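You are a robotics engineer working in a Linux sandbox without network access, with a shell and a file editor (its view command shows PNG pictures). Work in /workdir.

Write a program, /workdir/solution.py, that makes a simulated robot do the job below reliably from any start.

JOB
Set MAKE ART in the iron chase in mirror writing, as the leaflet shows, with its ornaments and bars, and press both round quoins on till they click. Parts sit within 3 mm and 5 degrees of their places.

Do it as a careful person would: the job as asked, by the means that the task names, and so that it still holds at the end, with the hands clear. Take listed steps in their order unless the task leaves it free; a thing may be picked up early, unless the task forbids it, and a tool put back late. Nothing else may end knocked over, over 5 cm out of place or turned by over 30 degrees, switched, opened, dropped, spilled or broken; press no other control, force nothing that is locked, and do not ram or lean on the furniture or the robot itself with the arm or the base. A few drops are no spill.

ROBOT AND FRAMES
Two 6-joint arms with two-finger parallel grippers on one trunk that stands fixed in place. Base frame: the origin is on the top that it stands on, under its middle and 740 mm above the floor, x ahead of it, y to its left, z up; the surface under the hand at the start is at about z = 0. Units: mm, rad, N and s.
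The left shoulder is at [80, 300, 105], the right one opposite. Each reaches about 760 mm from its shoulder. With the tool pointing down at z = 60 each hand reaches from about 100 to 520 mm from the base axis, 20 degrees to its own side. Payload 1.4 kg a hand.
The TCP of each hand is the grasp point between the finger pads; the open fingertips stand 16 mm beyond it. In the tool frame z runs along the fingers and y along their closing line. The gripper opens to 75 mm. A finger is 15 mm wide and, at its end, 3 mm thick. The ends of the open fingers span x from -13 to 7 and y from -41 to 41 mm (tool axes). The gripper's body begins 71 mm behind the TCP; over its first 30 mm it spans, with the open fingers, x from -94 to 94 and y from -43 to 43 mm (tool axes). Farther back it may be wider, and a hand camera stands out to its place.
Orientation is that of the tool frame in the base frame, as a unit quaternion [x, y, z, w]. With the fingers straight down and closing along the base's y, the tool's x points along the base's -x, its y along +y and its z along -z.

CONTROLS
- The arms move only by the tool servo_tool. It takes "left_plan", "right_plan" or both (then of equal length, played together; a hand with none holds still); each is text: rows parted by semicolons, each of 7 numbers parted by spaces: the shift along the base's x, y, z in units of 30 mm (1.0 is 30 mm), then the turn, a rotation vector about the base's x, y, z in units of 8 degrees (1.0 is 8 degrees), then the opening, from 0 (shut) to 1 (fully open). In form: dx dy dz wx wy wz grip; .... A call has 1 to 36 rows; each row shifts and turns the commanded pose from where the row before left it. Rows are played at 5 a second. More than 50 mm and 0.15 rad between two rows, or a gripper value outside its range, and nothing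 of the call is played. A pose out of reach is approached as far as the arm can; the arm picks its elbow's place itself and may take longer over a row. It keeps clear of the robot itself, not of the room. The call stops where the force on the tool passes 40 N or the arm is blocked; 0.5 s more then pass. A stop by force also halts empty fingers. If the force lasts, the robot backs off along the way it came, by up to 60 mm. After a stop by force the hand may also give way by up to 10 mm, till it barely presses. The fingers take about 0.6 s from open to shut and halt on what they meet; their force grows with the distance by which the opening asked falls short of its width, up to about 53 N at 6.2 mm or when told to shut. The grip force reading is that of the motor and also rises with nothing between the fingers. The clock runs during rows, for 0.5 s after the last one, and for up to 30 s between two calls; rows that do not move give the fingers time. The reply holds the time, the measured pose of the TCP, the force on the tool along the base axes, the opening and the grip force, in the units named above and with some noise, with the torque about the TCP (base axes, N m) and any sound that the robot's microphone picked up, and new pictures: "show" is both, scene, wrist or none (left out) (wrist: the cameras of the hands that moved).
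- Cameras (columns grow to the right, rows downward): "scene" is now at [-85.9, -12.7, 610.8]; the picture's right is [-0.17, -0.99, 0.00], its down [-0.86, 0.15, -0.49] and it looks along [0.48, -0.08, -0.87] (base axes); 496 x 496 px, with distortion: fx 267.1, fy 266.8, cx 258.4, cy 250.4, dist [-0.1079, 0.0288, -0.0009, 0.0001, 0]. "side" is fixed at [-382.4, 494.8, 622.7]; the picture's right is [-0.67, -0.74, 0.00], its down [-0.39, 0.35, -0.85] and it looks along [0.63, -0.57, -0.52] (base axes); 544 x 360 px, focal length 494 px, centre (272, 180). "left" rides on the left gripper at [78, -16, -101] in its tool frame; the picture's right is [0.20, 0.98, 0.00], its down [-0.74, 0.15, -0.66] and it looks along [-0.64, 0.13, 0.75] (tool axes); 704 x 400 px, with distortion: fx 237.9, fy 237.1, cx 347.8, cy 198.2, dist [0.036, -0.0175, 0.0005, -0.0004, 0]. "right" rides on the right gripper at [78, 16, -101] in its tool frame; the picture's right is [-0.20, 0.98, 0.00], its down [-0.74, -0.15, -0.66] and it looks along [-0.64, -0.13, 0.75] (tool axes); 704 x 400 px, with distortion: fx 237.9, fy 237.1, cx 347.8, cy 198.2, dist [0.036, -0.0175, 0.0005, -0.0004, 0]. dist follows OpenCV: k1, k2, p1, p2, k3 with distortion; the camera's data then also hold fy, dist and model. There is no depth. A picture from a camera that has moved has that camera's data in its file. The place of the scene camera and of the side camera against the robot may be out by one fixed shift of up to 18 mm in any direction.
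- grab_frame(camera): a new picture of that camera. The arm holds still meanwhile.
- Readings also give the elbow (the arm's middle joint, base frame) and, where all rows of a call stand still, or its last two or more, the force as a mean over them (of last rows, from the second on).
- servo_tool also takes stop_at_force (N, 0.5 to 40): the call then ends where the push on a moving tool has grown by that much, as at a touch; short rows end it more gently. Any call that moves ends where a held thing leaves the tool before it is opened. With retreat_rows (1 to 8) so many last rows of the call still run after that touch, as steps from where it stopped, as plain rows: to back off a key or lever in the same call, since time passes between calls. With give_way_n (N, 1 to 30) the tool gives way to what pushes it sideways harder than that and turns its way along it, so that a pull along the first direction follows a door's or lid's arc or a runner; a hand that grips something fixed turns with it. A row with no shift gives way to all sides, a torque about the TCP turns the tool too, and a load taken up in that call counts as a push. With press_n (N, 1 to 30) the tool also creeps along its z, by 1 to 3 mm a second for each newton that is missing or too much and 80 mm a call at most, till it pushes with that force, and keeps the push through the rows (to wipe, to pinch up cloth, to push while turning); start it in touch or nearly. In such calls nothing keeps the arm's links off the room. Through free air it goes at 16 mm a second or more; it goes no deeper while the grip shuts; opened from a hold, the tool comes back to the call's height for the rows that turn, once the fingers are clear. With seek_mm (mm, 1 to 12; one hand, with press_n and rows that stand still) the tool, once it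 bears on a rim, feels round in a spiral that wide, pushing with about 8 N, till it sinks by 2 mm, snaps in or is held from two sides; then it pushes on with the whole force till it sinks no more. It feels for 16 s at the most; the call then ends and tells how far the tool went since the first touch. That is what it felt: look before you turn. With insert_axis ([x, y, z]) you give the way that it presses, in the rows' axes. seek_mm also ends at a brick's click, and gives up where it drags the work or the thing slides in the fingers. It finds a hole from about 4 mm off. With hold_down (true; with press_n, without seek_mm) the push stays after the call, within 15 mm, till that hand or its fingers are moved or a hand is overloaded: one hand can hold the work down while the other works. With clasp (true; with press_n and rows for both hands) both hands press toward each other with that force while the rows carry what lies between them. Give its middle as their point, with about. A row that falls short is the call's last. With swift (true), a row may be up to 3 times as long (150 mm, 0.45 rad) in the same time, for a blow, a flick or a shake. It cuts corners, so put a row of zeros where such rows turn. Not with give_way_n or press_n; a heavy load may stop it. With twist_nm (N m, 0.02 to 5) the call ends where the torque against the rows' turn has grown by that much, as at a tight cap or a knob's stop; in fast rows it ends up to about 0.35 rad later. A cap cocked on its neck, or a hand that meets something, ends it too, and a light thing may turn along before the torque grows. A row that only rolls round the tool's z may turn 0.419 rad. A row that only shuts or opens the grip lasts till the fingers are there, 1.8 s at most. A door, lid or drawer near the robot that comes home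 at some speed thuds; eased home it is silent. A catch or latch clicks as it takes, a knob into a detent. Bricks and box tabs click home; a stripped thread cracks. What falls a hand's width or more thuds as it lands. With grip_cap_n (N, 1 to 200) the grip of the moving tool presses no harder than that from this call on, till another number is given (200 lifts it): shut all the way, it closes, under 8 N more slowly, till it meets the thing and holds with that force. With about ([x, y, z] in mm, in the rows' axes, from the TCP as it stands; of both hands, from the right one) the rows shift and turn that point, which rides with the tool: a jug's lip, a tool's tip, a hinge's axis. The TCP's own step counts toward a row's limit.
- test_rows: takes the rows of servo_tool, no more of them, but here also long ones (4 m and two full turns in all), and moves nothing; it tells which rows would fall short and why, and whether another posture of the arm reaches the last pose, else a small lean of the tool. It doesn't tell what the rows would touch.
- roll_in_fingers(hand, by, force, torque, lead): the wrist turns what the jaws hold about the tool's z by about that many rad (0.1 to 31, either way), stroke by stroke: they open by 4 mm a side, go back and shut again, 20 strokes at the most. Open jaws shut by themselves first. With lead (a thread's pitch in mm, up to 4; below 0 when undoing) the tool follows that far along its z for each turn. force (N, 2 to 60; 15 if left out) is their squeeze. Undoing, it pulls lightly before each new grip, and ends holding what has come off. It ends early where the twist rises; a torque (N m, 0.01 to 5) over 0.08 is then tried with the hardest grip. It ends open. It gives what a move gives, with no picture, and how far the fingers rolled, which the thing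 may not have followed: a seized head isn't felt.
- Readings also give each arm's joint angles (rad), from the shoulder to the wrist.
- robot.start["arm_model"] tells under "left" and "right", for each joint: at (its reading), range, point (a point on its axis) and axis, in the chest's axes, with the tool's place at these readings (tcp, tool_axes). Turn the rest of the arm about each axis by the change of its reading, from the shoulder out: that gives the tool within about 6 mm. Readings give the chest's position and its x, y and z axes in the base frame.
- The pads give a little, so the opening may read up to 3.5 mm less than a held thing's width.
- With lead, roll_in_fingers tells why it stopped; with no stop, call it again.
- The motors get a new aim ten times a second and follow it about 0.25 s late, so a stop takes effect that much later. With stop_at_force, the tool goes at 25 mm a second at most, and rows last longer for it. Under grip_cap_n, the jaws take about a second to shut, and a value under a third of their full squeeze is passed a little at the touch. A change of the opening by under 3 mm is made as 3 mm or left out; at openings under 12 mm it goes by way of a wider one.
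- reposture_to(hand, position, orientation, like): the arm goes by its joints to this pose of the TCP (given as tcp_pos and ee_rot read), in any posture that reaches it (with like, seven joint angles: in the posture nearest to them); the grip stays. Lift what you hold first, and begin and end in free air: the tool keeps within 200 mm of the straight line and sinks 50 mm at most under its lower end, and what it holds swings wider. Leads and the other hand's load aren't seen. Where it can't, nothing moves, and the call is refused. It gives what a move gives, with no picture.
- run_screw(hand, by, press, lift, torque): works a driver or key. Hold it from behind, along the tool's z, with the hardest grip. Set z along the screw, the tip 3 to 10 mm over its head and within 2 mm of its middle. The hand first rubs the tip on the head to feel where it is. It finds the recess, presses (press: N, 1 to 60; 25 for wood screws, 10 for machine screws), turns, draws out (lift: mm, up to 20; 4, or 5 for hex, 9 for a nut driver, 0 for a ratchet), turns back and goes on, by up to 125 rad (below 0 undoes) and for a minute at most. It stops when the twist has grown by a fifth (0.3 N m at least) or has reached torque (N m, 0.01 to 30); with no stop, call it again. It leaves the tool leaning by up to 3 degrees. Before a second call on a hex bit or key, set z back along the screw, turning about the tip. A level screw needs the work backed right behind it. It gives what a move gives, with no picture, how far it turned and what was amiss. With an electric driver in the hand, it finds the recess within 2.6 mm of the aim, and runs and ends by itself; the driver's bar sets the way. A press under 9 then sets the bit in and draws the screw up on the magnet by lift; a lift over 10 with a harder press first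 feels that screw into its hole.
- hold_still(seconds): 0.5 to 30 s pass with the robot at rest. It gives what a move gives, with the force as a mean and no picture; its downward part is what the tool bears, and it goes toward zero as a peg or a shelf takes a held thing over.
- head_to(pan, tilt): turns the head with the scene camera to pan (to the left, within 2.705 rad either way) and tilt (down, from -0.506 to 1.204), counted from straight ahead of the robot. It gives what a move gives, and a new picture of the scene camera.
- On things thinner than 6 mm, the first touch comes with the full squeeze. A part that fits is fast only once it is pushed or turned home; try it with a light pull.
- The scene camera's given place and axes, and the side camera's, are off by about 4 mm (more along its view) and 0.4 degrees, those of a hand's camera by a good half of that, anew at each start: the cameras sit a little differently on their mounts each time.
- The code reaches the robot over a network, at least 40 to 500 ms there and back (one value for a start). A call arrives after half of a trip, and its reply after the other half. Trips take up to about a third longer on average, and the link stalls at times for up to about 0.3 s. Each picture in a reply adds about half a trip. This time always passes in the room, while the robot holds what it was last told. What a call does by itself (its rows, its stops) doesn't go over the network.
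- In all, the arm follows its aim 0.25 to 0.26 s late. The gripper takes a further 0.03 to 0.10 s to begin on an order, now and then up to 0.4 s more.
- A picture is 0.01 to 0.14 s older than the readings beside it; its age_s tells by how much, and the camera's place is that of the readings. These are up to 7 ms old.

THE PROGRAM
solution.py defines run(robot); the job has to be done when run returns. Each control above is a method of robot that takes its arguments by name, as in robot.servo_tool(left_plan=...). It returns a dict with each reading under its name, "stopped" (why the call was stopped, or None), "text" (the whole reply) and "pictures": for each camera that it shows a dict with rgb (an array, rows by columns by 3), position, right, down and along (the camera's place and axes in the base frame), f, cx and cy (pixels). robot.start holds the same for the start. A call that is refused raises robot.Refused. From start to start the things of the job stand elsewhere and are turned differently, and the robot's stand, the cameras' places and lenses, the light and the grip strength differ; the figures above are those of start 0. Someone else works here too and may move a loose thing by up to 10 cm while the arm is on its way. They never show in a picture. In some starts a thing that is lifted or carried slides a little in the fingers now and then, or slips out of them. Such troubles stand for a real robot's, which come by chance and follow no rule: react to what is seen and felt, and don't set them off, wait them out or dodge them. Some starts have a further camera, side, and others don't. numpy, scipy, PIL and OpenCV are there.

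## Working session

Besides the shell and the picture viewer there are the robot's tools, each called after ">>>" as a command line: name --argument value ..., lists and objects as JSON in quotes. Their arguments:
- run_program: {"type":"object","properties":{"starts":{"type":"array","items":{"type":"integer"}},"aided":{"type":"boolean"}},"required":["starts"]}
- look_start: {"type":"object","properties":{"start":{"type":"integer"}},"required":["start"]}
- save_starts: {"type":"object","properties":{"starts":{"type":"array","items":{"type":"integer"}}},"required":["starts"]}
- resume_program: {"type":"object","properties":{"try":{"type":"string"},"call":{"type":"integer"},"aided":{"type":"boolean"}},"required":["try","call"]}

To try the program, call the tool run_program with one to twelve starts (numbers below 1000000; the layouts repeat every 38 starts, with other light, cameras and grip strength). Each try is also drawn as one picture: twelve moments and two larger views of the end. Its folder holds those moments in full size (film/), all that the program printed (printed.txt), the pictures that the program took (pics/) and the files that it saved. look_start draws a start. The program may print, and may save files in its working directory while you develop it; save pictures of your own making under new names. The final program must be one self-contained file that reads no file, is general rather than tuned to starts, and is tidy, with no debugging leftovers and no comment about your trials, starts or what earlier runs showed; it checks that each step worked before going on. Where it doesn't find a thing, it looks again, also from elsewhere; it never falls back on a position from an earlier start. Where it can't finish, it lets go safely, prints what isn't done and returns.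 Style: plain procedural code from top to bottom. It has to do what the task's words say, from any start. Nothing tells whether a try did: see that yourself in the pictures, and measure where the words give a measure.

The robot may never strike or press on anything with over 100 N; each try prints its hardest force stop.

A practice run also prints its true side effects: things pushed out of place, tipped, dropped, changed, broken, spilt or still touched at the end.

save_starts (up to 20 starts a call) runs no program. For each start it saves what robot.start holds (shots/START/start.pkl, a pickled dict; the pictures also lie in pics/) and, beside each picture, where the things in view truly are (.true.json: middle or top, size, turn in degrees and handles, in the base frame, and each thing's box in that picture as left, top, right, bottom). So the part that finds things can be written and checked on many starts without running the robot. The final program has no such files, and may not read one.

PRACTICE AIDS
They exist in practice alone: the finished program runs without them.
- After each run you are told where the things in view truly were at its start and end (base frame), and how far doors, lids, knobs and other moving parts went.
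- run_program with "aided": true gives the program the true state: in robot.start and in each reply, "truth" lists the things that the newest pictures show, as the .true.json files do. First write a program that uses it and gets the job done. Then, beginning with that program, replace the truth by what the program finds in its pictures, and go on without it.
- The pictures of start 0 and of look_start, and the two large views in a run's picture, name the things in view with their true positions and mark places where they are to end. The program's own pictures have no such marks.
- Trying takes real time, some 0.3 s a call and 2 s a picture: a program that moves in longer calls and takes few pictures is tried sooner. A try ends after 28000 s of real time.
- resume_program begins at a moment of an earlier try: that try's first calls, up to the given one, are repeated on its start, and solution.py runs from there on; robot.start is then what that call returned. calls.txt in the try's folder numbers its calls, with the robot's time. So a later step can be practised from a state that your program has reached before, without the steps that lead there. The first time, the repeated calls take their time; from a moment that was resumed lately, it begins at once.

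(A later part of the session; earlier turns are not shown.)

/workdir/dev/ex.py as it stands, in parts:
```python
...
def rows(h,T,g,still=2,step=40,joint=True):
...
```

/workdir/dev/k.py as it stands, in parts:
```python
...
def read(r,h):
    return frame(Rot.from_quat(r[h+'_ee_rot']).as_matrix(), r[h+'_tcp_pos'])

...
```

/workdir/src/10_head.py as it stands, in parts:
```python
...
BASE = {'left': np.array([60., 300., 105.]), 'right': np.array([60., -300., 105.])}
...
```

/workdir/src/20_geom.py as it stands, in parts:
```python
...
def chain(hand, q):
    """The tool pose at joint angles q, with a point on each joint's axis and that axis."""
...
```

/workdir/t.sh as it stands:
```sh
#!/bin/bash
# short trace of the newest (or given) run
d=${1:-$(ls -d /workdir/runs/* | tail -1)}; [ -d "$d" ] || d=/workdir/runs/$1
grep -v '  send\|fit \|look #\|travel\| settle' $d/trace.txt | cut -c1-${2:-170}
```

```bash
cd /workdir && ./t.sh 026_start4 | tail -42; tail -45 runs/026_start4/trace.txt | cut -c1-200
```

```text
[239 523s] gaps long bar [ 4.17 -0.11] 0.1
[248 542s] gaps long bar [-1.05  0.7 ] 0.07
[248 542s] STATE 5 diamond
[248 542s] PLAN diamond left 0.0 20 40 0.0 None
[268 584s] STATE 5 diamond
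[270 586s] gaps diamond [10.34 -1.35] 0.08
[280 604s] gaps diamond [ 2.16 -1.45] -0.35
[290 620s] gaps diamond [-0.28 -1.62] 0.02
[290 620s] STATE 6 A
[290 620s] PLAN A left 1.95 34 54 1.95 None
[311 664s] STATE 6 A
[313 666s] gaps A [10.26 -2.27] -0.39
[324 691s] gaps A [1.69 1.3 ] -0.4
[333 706s] gaps A [-0.62  1.51] -0.02
[333 706s] STATE 7 R
[333 706s] PLAN R left 0.0 32 52 0.0 None
[352 747s] STATE 7 R
[354 750s] gaps R [14.01 -1.44] -0.54
[363 771s] gaps R [2.84 1.16] 0.41
[374 790s] gaps R [-0.66  1.46] 0.21
[374 790s] STATE 8 T
[374 790s] PLAN T left 6.59 30 50 10.61 [430. 170.]
[381 807s] SETBACK the fingers met something beside the T
[381 807s] STATE 8 T
[385 816s] STATE 8 T
[385 816s] PLAN T left 5.42 30 50 10.37 [430. 140.]
[391 829s] SETBACK the fingers met something beside the T
[391 829s] STATE 8 T
[395 836s] STATE 8 T
[395 836s] PLAN T left 5.42 30 50 14.15 [430. 140.]
[401 849s] SETBACK the fingers met something beside the T
[401 849s] STATE 8 T
[407 860s] STATE 8 T
[407 860s] PLAN T left 6.59 30 50 14.3 [430. 170.]
[414 875s] SETBACK the fingers met something beside the T
[414 875s] STATE 8 T
[419 885s] STATE 8 T
[419 885s] PLAN T left 6.59 30 50 18.25 [430. 170.]
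[425 898s] SETBACK the fingers met something beside the T
[425 898s] STATE 8 T
[430 908s] STATE 8 T
[430 908s] PLAN T left 5.42 30 50 18.64 [430. 140.]
[419 885s]   send left [529.86 407.24 123.05] lag [  6. -21.  -3.   7. -11.  -8.] F [4.29, 0.69, 1.44] open 75.0 0.1
[419 885s]  look #102 left
[419 885s]  fit T share 0.86 145 d [  0.09  -1.    -0.7    1.02   0.54 -24.95] sd [ 0.75  1.07  0.85  5.68  5.85 14.96] at [647.42 434.51  -0.7 ] 141.07
[419 885s]  fit tree share 0.94 131 d [ -0.98   0.87  -1.09  -0.89   0.8  -23.24] sd [0.58 0.36 0.69 5.67 5.65 9.96] at [540.07 444.74  -1.09] -113.83
[419 885s] STATE 8 T
[419 885s] PLAN T left 6.59 30 50 18.25 [430. 170.]
[420 889s]   send left [529.67 407.26 123.03] lag [  4. -21.  -4.   7.  -6.  -6.] F [3.13, 0.41, 0.51] open 49.9 0.0
[420 889s]  travel left 21.02 8.0 0
[421 892s]   send left [635.83 419.3   50.62] lag [ -3.  13. -25.  20.   4.  11.] F [-9.21, -0.21, -1.82] open 49.9 0.1
[422 893s]   send left [635.83 419.3   50.62] lag [ -3.  13. -23.  16.   4.  10.] F [-6.95, -0.62, -1.12] open 49.9 0.1
[422 893s]  look #103 left
[422 893s]  fit T share 0.9 128 d [-0.54 -0.38  0.96 -1.28 -1.14 35.23] sd [0.14 0.64 0.31 4.79 5.37 6.64] at [648.08 434.47   0.26] 143.09
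[422 893s]  fit tree share 0.83 109 d [ -0.41   0.71   0.37  -2.36   0.   -27.17] sd [0.44 0.42 0.28 4.63 5.61 7.32] at [538.11 444.7    0.37] -114.06
[423 895s]   send left [637.27 417.79  38.86] lag [-2.  2. -2.  2.  6. 10.] F [-5.53, 0.33, -0.88] open 49.9 0.1
[424 896s]   send left [635.83 418.75  36.26] lag [  6. -33.  15.  -6.   3.   7.] F [6.92, 0.4, 0.47] open 49.9 0.1
[425 898s]   send left [635.35 418.46  37.63] lag [  6. -41.  21. -15. -11.   3.] F [-4.14, -0.7, -2.48] open 49.9 0.1
[425 898s]  settle [6.93 5.07 7.51 6.28] 2.0
[425 898s] SETBACK the fingers met something beside the T
[425 898s] STATE 8 T
[426 900s]   send left [636.11 418.67  47.87] lag [  5.  15. -39.  31.  -7.   5.] F [-3.85, -0.31, -0.54] open 49.9 0.1
[427 902s]   send left [635.47 418.45  58.84] lag [ -3.  -8. -44.  30.   3.   2.] F [3.88, 0.92, -0.39] open 49.9 0.0
[427 902s]  settle [19.13  8.95  2.14] 4.0
[428 903s]   send left [635.84 417.85  64.62] lag [ -2. -23.   1.  -1.   3.   1.] F [1.32, 0.69, -0.32] open 75.0 0.0
[428 903s]  travel left 37.67 8.0 0
[429 906s]   send left [530.46 407.64 123.56] lag [  5. -19.  -7.  11. -11.  -8.] F [5.87, 0.87, 1.95] open 75.0 0.0
[430 908s]   send left [530.46 407.64 123.56] lag [  5. -19.  -7.  10. -11.  -8.] F [4.37, 0.68, 1.54] open 75.0 0.0
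[430 908s]  look #104 left
[430 908s]  fit T share 0.89 149 d [ -0.08  -1.91  -0.68   0.9    0.82 -23.63] sd [ 0.76  1.07  0.84  5.66  5.84 14.81] at [647.05 434.01  -0.68] 141.15
[430 908s]  fit tree share 0.89 125 d [ -1.68   0.18  -1.21  -1.05   0.34 -29.6 ] sd [ 0.59  0.35  0.7   5.73  5.73 10.48] at [540.13 444.53  -1.21] -114.2
[430 908s] STATE 8 T
[430 908s] PLAN T left 5.42 30 50 18.64 [430. 140.]
[431 911s]   send left [530.27 407.74 123.56] lag [  5. -18.  -8.  11. -10.  -6.] F [2.78, 0.32, 0.55] open 49.9 0.1
[431 911s]  travel left 21.02 8.0 0
[432 914s]   send left [643.97 427.92  52.29] lag [ -1.  -9.  28. -15.   5.  10.] F [-2.3, 0.27, -0.24] open 49.9 0.0
[433 915s]   send left [643.72 427.88  50.17] lag [-1. -6. 17. -8.  5.  9.] F [0.64, 0.68, 0.65] open 49.9 0.1
[433 915s]  look #105 left
[433 915s]  fit T share 0.91 153 d [-0.1   0.37 -0.33 -0.87  0.98 27.04] sd [0.1  0.51 0.27 4.75 4.66 5.01] at [646.89 433.66  -1.01] 142.7
[433 915s]  fit tree share 0.88 107 d [ -2.85  -3.14  -0.8   -1.34   0.37 -32.12] sd [0.49 0.45 0.33 4.68 5.55 7.26] at [537.63 443.52  -0.8 ] -114.34
[434 917s]   send left [642.1  428.58  36.49] lag [ -1. -34.  22. -12.   6.   9.] F [6.88, 1.09, 0.18] open 49.9 0.1
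[435 919s]   send left [641.46 428.3   34.79] lag [ -2. -34.   6.  -4.   8.  12.] F [-1.44, 0.06, -1.74] open 49.9 0.1
[436 920s]   send left [643.09 428.41  42.43] lag [ -1. -25. -25.  14.   8.  14.] F [2.83, 0.36, -1.37] open 49.9 0.1
[436 920s]  settle [7.78 6.08 7.89 0.28] 2.0
[437 922s]   send left [642.24 428.81  22.36] lag [ -1. -18.  11.  -7.   4.   8.] F [7.03, 0.91, 1.1] open 49.9 0.1
[437 922s]  settle [20.01  0.85] 1.8
[438 924s]   send left [642.47 428.6   22.26] lag [ -1. -17.   9.  -5.   6.   7.] F [-1.81, 0.12, 0.04] open 29.1 54.5
```

View /workdir/runs/026_start4/film.png

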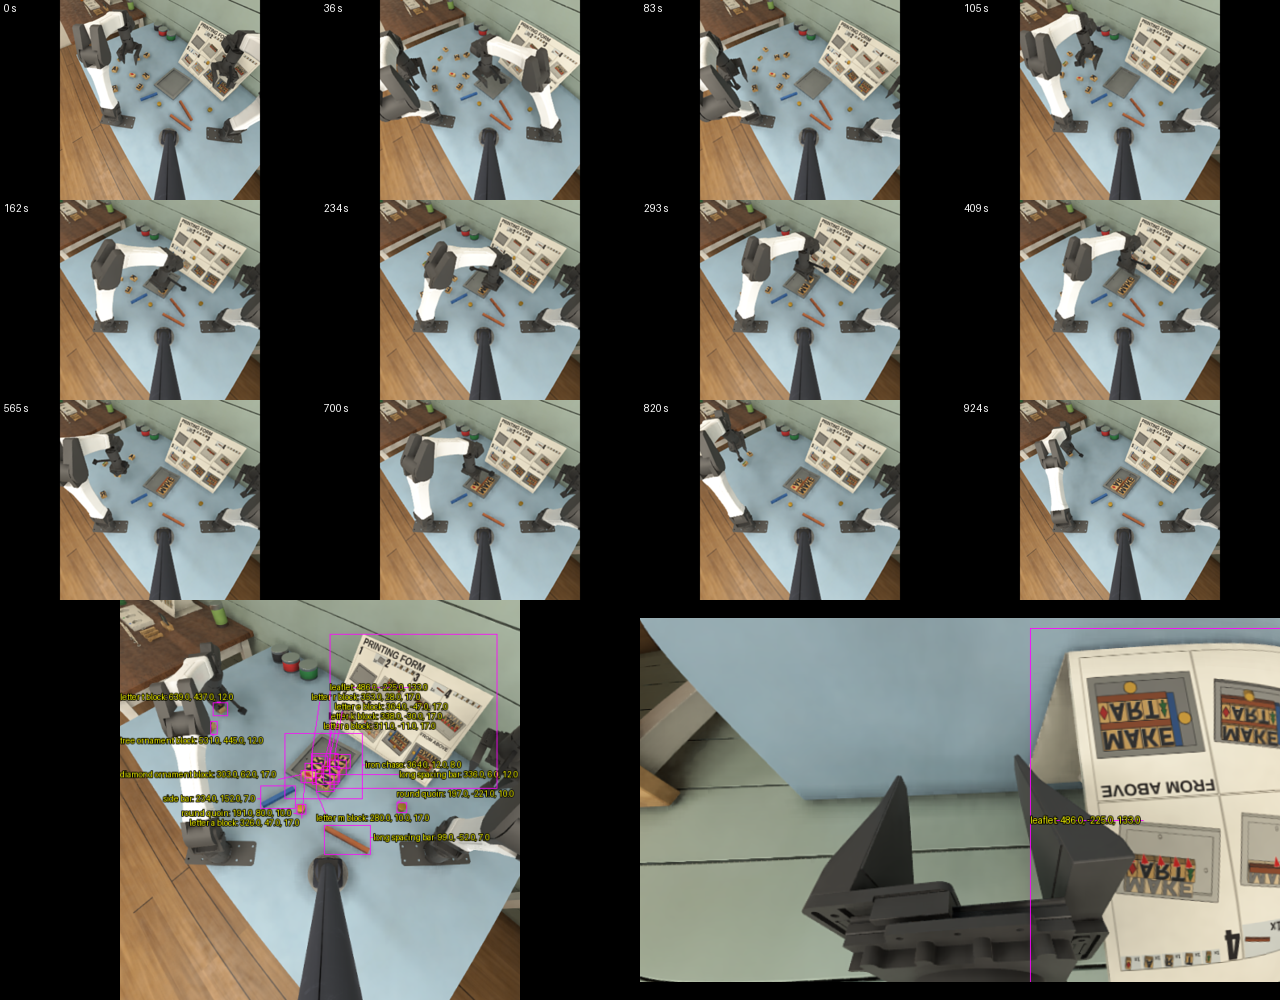

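```bash
cd /workdir && cat > dev/h3.py <<'E'
exec(open('dev/lib.py').read())
for run in sys.argv[1:]:
    D=pickle.load(open(f'runs/{run}/data.pkl','rb'));last={};rows=[]
    for h,q,aim,Fm,F,M,c in D:
        if h in last:
            q0,a0=last[h];G,p,a=chain(h,q);r=np.linalg.norm(G[:2,3]-BASE[h][:2])
            if G[2,3]>38: rows.append(np.r_[h=='right',r,q-q0,aim-q,aim-a0])
        last[h]=q,aim
    R=np.array(rows);print(run,len(R))
    for j in (0,1,2,3,4,5):
        s=''
        for lo,hi in ((0,250),(250,350),(350,450),(450,530),(530,700)):
            for sg in (1,-1):
                m=(R[:,1]>lo)&(R[:,1]<=hi)&(sg*R[:,2+j]>.012)&(sg*R[:,2+j]<.25)
                s+=('%5.0f±%-2.0f'%(1e3*np.median(R[m,8+j]),1e3*1.48*np.median(abs(R[m,8+j]-np.median(R[m,8+j])))) if m.sum()>2 else '     -  ')
            s+=' |'
        print(j,s)
E
python3 dev/h3.py 026_start0 026_start1 026_start4; for r in 026_start0 026_start1 026_start4; do echo $r; grep -c BLOCKED runs/$r/trace.txt; grep -c ' settle' runs/$r/trace.txt; grep 'TEXT\|quoin (' runs/$r/trace.txt | cut -c1-250 | grep -v 'head_to\|grab_frame' | head -20; done
```

```text
026_start0 437
0      -      1±2  |    1±3    -1±5  |    8±5    -6±2  |    5±3    -4±1  |     -       -   |
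1     5±5    -5±5  |   10±2   -12±5  |    9±10  -15±6  |    9±8   -16±2  |     -       -   |
2    10±6   -10±7  |    8±6   -10±4  |    8±7   -10±8  |   18±6    -3±11 |     -    -21±6  |
3     3±3    -9±8  |    4±3   -11±4  |    6±8    -8±7  |    1±11   -9±14 |     -       -   |
4     1±6     1±5  |    2±3    -5±4  |    2±6    -7±7  |    7±3    -3±1  |     -       -   |
5     1±9      -   |     -     -2±5  |    6±3    -5±6  |    9±3      -   |     -       -   |
026_start1 461
0      -       -   |    6±4    -4±2  |    7±3    -4±2  |     -       -   |     -       -   |
1     8±1    -8±3  |    9±4   -14±4  |   10±6   -18±4  |   17±1      -   |     -       -   |
2     8±2   -10±3  |   10±3    -8±4  |   10±5    -8±6  |     -    -13±12 |     -       -   |
3     6±5    -5±5  |    3±4    -8±4  |    5±6    -7±5  |    0±6      -   |     -       -   |
4      -       -   |    2±4    -6±4  |    4±1    -4±1  |     -       -   |     -       -   |
5      -       -   |    2±3      -   |     -       -   |     -       -   |     -       -   |
026_start4 306
0      -       -   |     -       -   |    4±1    -3±1  |    6±1      -   |     -     -2±1  |
1     5±1    -7±2  |    6±2   -21±8  |    9±5   -17±2  |   10±4      -   |    4±20  -14±6  |
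2    11±8   -11±2  |   17±2    -3±8  |   15±7    -5±6  |   16±8     4±9  |   16±14   -1±20 |
3     6±2    -8±9  |    2±5    -8±8  |    3±6   -10±6  |   -1±3   -11±6  |    4±17   -2±4  |
4     0±2      -   |    6±8     1±2  |    5±2    -1±2  |     -     -4±6  |    6±2      -   |
5    -5±6      -   |     -       -   |     -       -   |     -     -8±8  |   10±4      -   |
026_start0
2
164
[428 841s] TEXT servo_tool ['left hand out of reach, approached as far as the arm can: row 2 (row 2: the arm would meet the other arm; short by 4.0 mm and 0.0 rad)']
[568 1106s] quoin (-0.5, 0) [-0.5  -0.04  1.8 ]
[569 1112s] TEXT servo_tool ['heard: snap']
[600 1165s] quoin (-0.5, 0) [ 0.34 -0.13  3.4 ]
[601 1171s] TEXT servo_tool ['heard: snap']
026_start1
0
210
[644 1339s] quoin (-0.5, 0) [-0.43 -0.33  9.48]
[652 1352s] quoin (-1.5, 0) [-1.81 -0.44  0.98]
[654 1363s] TEXT servo_tool ['heard: snap']
[677 1408s] quoin (-0.5, 0) [-1.01 -3.72 10.33]
[689 1426s] quoin (-1.5, 0) [ 0.03 -0.26  2.25]
[690 1432s] TEXT servo_tool ['heard: snap']
026_start4
3
125
```

```bash
cd /workdir && head -60 runs/026_start4/trace.txt | cut -c1-190 | grep -v ' fit '; python3 -c "
import pickle
for s in (4,11,19,20,32,0):
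    d=pickle.load(open(f'shots/{s}/start.pkl','rb'));print(s,d['left_tcp_pos'],d['right_tcp_pos'])"; grep -B3 -A3 'other arm' runs/026_start0/trace.txt | cut -c1-200
```

```text
[1 2s]   send left [395.8  295.76 118.1 ] lag [ 1. -0.  0.  0.  0. -1.] F [-0.05, 0.0, 0.1] open 75.0 0.1
[3 5s]   send left [246.25 299.14 140.55] lag [ -5. -14.  15.   5.   7.  -1.] F [2.25, -0.26, 2.12] open 75.0 0.0
[4 6s]   send right [ 298.27 -243.11  123.97] lag [ 0. -0.  0. -0.  0. -0.] F [0.16, -0.07, 0.07] open 75.0 0.0
[6 9s]   send right [ 241.15 -264.25  140.65] lag [ -0.  -8.  12. -11.  -0.   2.] F [1.51, 1.29, 2.77] open 75.0 0.0
[7 10s]  look #3 scene
[7 10s] chase found [364.45  12.57   2.54] 2.0
[7 10s] leaflet found [ 416.08 -152.31   -2.33] 0.9886589
[7 10s]  travel left 61.4 8.0 0
[8 15s]   send left [210.16 404.38 139.86] lag [  4.  -5.   7.   0.  -5. -10.] F [0.54, -0.61, 0.22] open 75.0 0.2
[8 15s]  travel right 70.87 8.0 0
[9 19s]   send right [329.79 -20.36 149.85] lag [ 1. 10. -6.  5. -2. -1.] F [-3.75, -4.1, -2.83] open 75.0 0.0
[10 20s]   send right [329.79 -20.26 149.85] lag [ 1.  9. -6.  5. -2. -1.] F [-2.69, -3.6, -2.03] open 75.0 0.1
[10 20s]  look #4 right
[10 20s]  travel right 64.46 8.0 0
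[11 24s]   send right [364.28   3.33  90.55] lag [-5. 12. -5. -7.  6.  6.] F [-2.34, -0.98, -0.17] open 75.0 0.0
[12 25s]   send right [364.28   3.33  90.44] lag [-5. 12. -6. -6.  6.  6.] F [-2.32, -1.53, -0.7] open 75.0 0.1
[12 25s]  look #5 right
[12 25s]  travel right 59.78 8.0 0
[13 31s]   send right [348.17  19.36  92.98] lag [  5. -10.  -9.   7. -11.  -7.] F [3.11, 2.84, 0.46] open 75.0 0.0
[14 32s]   send right [348.17  19.36  92.98] lag [  5. -10.  -9.   7. -10.  -7.] F [2.57, 2.26, 0.86] open 75.0 0.1
[14 32s]  look #6 right
[14 32s]  travel right 39.04 8.0 0
[15 36s]   send right [310.16  23.98  69.99] lag [  3.  14. -11.   8.  10.  12.] F [-1.51, -2.12, -0.24] open 75.0 0.0
[16 37s]   send right [310.16  24.08  69.99] lag [  3.  13. -10.   7.   9.  11.] F [-1.5, -2.17, -0.36] open 75.0 0.1
[16 37s]  look #7 right
[16 37s]  travel right 50.29 8.0 0
[17 40s]   send right [355.77  39.29 117.46] lag [-3.  3.  0. -4.  4.  4.] F [-3.63, -3.29, -2.36] open 75.0 0.1
[18 41s]   send right [355.87  39.29 117.46] lag [-3.  2.  1. -5.  4.  4.] F [-3.08, -2.32, -1.54] open 75.0 0.0
[18 41s]  look #8 right
[18 41s]  travel right 13.72 8.0 1
[19 49s]   send right [ 212.12 -404.48  140.12] lag [ -5.  -4. -10.   7.  -5.  -5.] F [-0.37, 0.62, -2.35] open 75.0 0.1
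[19 49s]  travel left 66.56 8.0 0
[20 54s]   send left [326.52  44.04 149.02] lag [-4.  7. -6.  4. -0.  3.] F [-3.78, 4.07, -3.07] open 75.0 0.0
[21 55s]   send left [326.58  44.   149.02] lag [-4.  6. -6.  4. -0.  4.] F [-2.38, 3.27, -2.13] open 75.0 0.0
[21 55s]  look #9 left
[21 55s]  travel left 66.26 8.0 0
[22 60s]   send left [369.11  12.76  90.27] lag [ 4. 13. -9.  3. -6. 11.] F [-5.79, 4.17, -2.49] open 75.0 0.0
[23 60s]   send left [369.21  12.76  90.27] lag [ 4. 13. -8.  3. -6. 10.] F [-4.48, 2.97, -1.56] open 75.0 0.0
[23 60s]  look #10 left
[23 60s]  travel left 63.9 8.0 0
[24 66s]   send left [361.83   2.54  89.97] lag [ -3.   7.  -1.  -5.   6. -10.] F [-4.21, 5.11, -2.2] open 75.0 0.1
[25 68s]   send left [361.83   2.44  89.96] lag [-3.  7. -0. -5.  6. -9.] F [-3.31, 4.28, -1.69] open 75.0 0.0
[25 68s]  look #11 left
[25 68s]  travel left 38.68 8.0 0
[26 71s]   send left [313.55   0.06  68.68] lag [ -0. -16.   9.  -8.   1.   8.] F [2.77, -2.09, 0.67] open 75.0 0.0
[27 72s]   send left [313.51   0.12  68.68] lag [ -1. -15.   8.  -7.   1.   8.] F [2.55, -2.55, 0.12] open 75.0 0.1
[27 72s]  look #12 left
[27 72s]  travel left 45.27 8.0 0
[28 76s]   send left [332.98  75.   118.43] lag [ 5. -9.  0. -2.  6. 11.] F [3.55, -3.06, 1.58] open 75.0 0.1
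[29 77s]   send left [332.98  75.   118.43] lag [ 5. -9.  0. -2.  6. 10.] F [3.07, -2.7, 1.49] open 75.0 0.0
4 [395.8, 295.8, 118.1] [298.2, -243.1, 123.9]
11 [397.2, 294.9, 123.4] [294.0, -373.9, 125.5]
19 [397.1, 295.2, 108.0] [397.6, -295.3, 122.1]
20 [397.9, 295.3, 110.1] [239.5, -467.0, 133.9]
32 [397.9, 295.3, 108.4] [299.5, -242.8, 126.2]
0 [398.4, 295.3, 112.1] [398.9, -294.8, 119.2]
[427 839s]  look #101 left
[427 839s]  fit tree share 0.92 130 d [-3.25  8.74  1.37 -0.37 -0.2   3.32] sd [0.18 0.55 0.89 5.97 5.66 7.38] at [  96.26 -120.06    1.01] 151.99
[427 839s]  fit T share 0.65 30 d [-13.69  -4.01   0.98   0.27  -0.95 -16.04] sd [ 1.07  0.91  1.12  6.04  6.07 14.27] at [ 264.31 -124.28    0.98] 179.08
[428 841s] TEXT servo_tool ['left hand out of reach, approached as far as the arm can: row 2 (row 2: the arm would meet the other arm; short by 4.0 mm and 0.0 rad)']
[428 841s]   send left [  96.81 -116.08   55.2 ] lag [ -8.  42. -13. -23.  17.  12.] F None open 40.3 0.0
[428 841s]  settle [14.64 11.48] BLOCKED
[428 841s] SETBACK the fingers met something beside the tree
```

View /workdir/shots/4/pics/000_right.png

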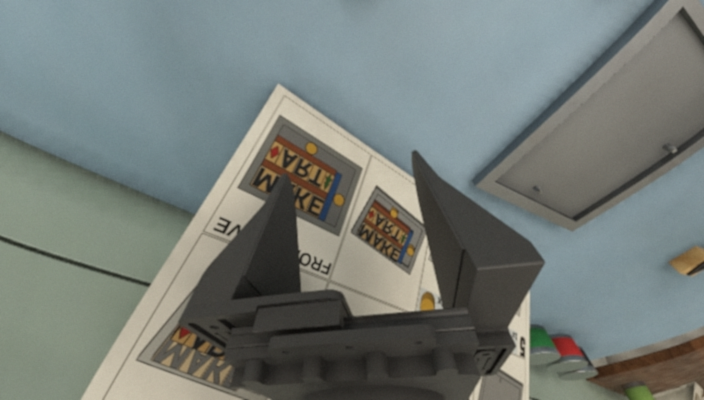

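```bash
cd /workdir && ls runs/026_start4/film; python3 - <<'E'
import cv2,glob,numpy as np
F=sorted(glob.glob('/workdir/runs/026_start4/film/*.png'))
ims=[cv2.imread(f,0) for f in F]
for f,im in zip(F,ims):
    if im.shape!=ims[1].shape: continue
    H,W=im.shape
    t=ims[2][int(.14*H):int(.22*H),int(.6*W):int(.8*W)]
    r=cv2.matchTemplate(im,t,cv2.TM_CCOEFF_NORMED);_,m,_,l=cv2.minMaxLoc(r)
    x,y=l;dx=(r[y,x+1]-r[y,x-1])/2/(2*r[y,x]-r[y,x+1]-r[y,x-1]);dy=(r[y+1,x]-r[y-1,x])/2/(2*r[y,x]-r[y+1,x]-r[y-1,x])
    print(f[-22:],im.shape,round(m,2),round(x+dx,2),round(y+dy,2))
E
```

```text
00_0s.png
01_36s.png
02_83s.png
03_105s.png
04_162s.png
05_234s.png
06_293s.png
07_409s.png
08_565s.png
09_700s.png
10_820s.png
11_924s.png
_start4/film/00_0s.png (400, 640) 0.48 356.83 126.97
start4/film/01_36s.png (400, 640) 0.97 383.07 55.99
start4/film/02_83s.png (400, 640) 1.0 384.0 56.0
tart4/film/03_105s.png (400, 640) 0.66 348.12 46.53
tart4/film/04_162s.png (400, 640) 0.66 348.12 46.52
tart4/film/05_234s.png (400, 640) 0.66 348.1 46.52
tart4/film/06_293s.png (400, 640) 0.66 347.65 46.49
tart4/film/07_409s.png (400, 640) 0.66 347.62 46.47
tart4/film/08_565s.png (400, 640) 0.66 348.12 46.53
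tart4/film/09_700s.png (400, 640) 0.66 348.11 46.53
tart4/film/10_820s.png (400, 640) 0.66 348.13 46.53
tart4/film/11_924s.png (400, 640) 0.62 347.41 46.29
```

```bash
cd /workdir && python3 - <<'E'
import cv2,glob,numpy as np
F=sorted(glob.glob('/workdir/runs/026_start4/film/*.png'))
ims=[cv2.imread(f,0) for f in F]
for f,im in zip(F[3:],ims[3:]):
    t=ims[3][70:110,380:470]
    r=cv2.matchTemplate(im,t,cv2.TM_CCOEFF_NORMED);_,m,_,l=cv2.minMaxLoc(r)
    x,y=l;dx=(r[y,x+1]-r[y,x-1])/2/(2*r[y,x]-r[y,x+1]-r[y,x-1]);dy=(r[y+1,x]-r[y-1,x])/2/(2*r[y,x]-r[y+1,x]-r[y-1,x])
    print(f[-12:],round(m,2),round(x+dx,2),round(y+dy,2))
cv2.imwrite('v/a.png',np.vstack([np.hstack([cv2.imread(F[k])[:,120:520] for k in ks]) for ks in ((3,4,5),(6,7,11))]))
E
python3 -c "
import json;print([t for t in json.load(open('/workdir/shots/4/pics/000_scene.true.json')) if 'leaf' in str(t)])" | cut -c1-600
```

```text
/03_105s.png 1.0 380.0 70.0
/04_162s.png 1.0 380.0 70.0
/05_234s.png 1.0 380.0 70.0
/06_293s.png 1.0 380.0 70.01
/07_409s.png 1.0 380.0 70.01
/08_565s.png 1.0 380.0 70.0
/09_700s.png 1.0 380.0 70.0
/10_820s.png 1.0 380.0 70.0
/11_924s.png 0.99 379.99 70.02
[]
```

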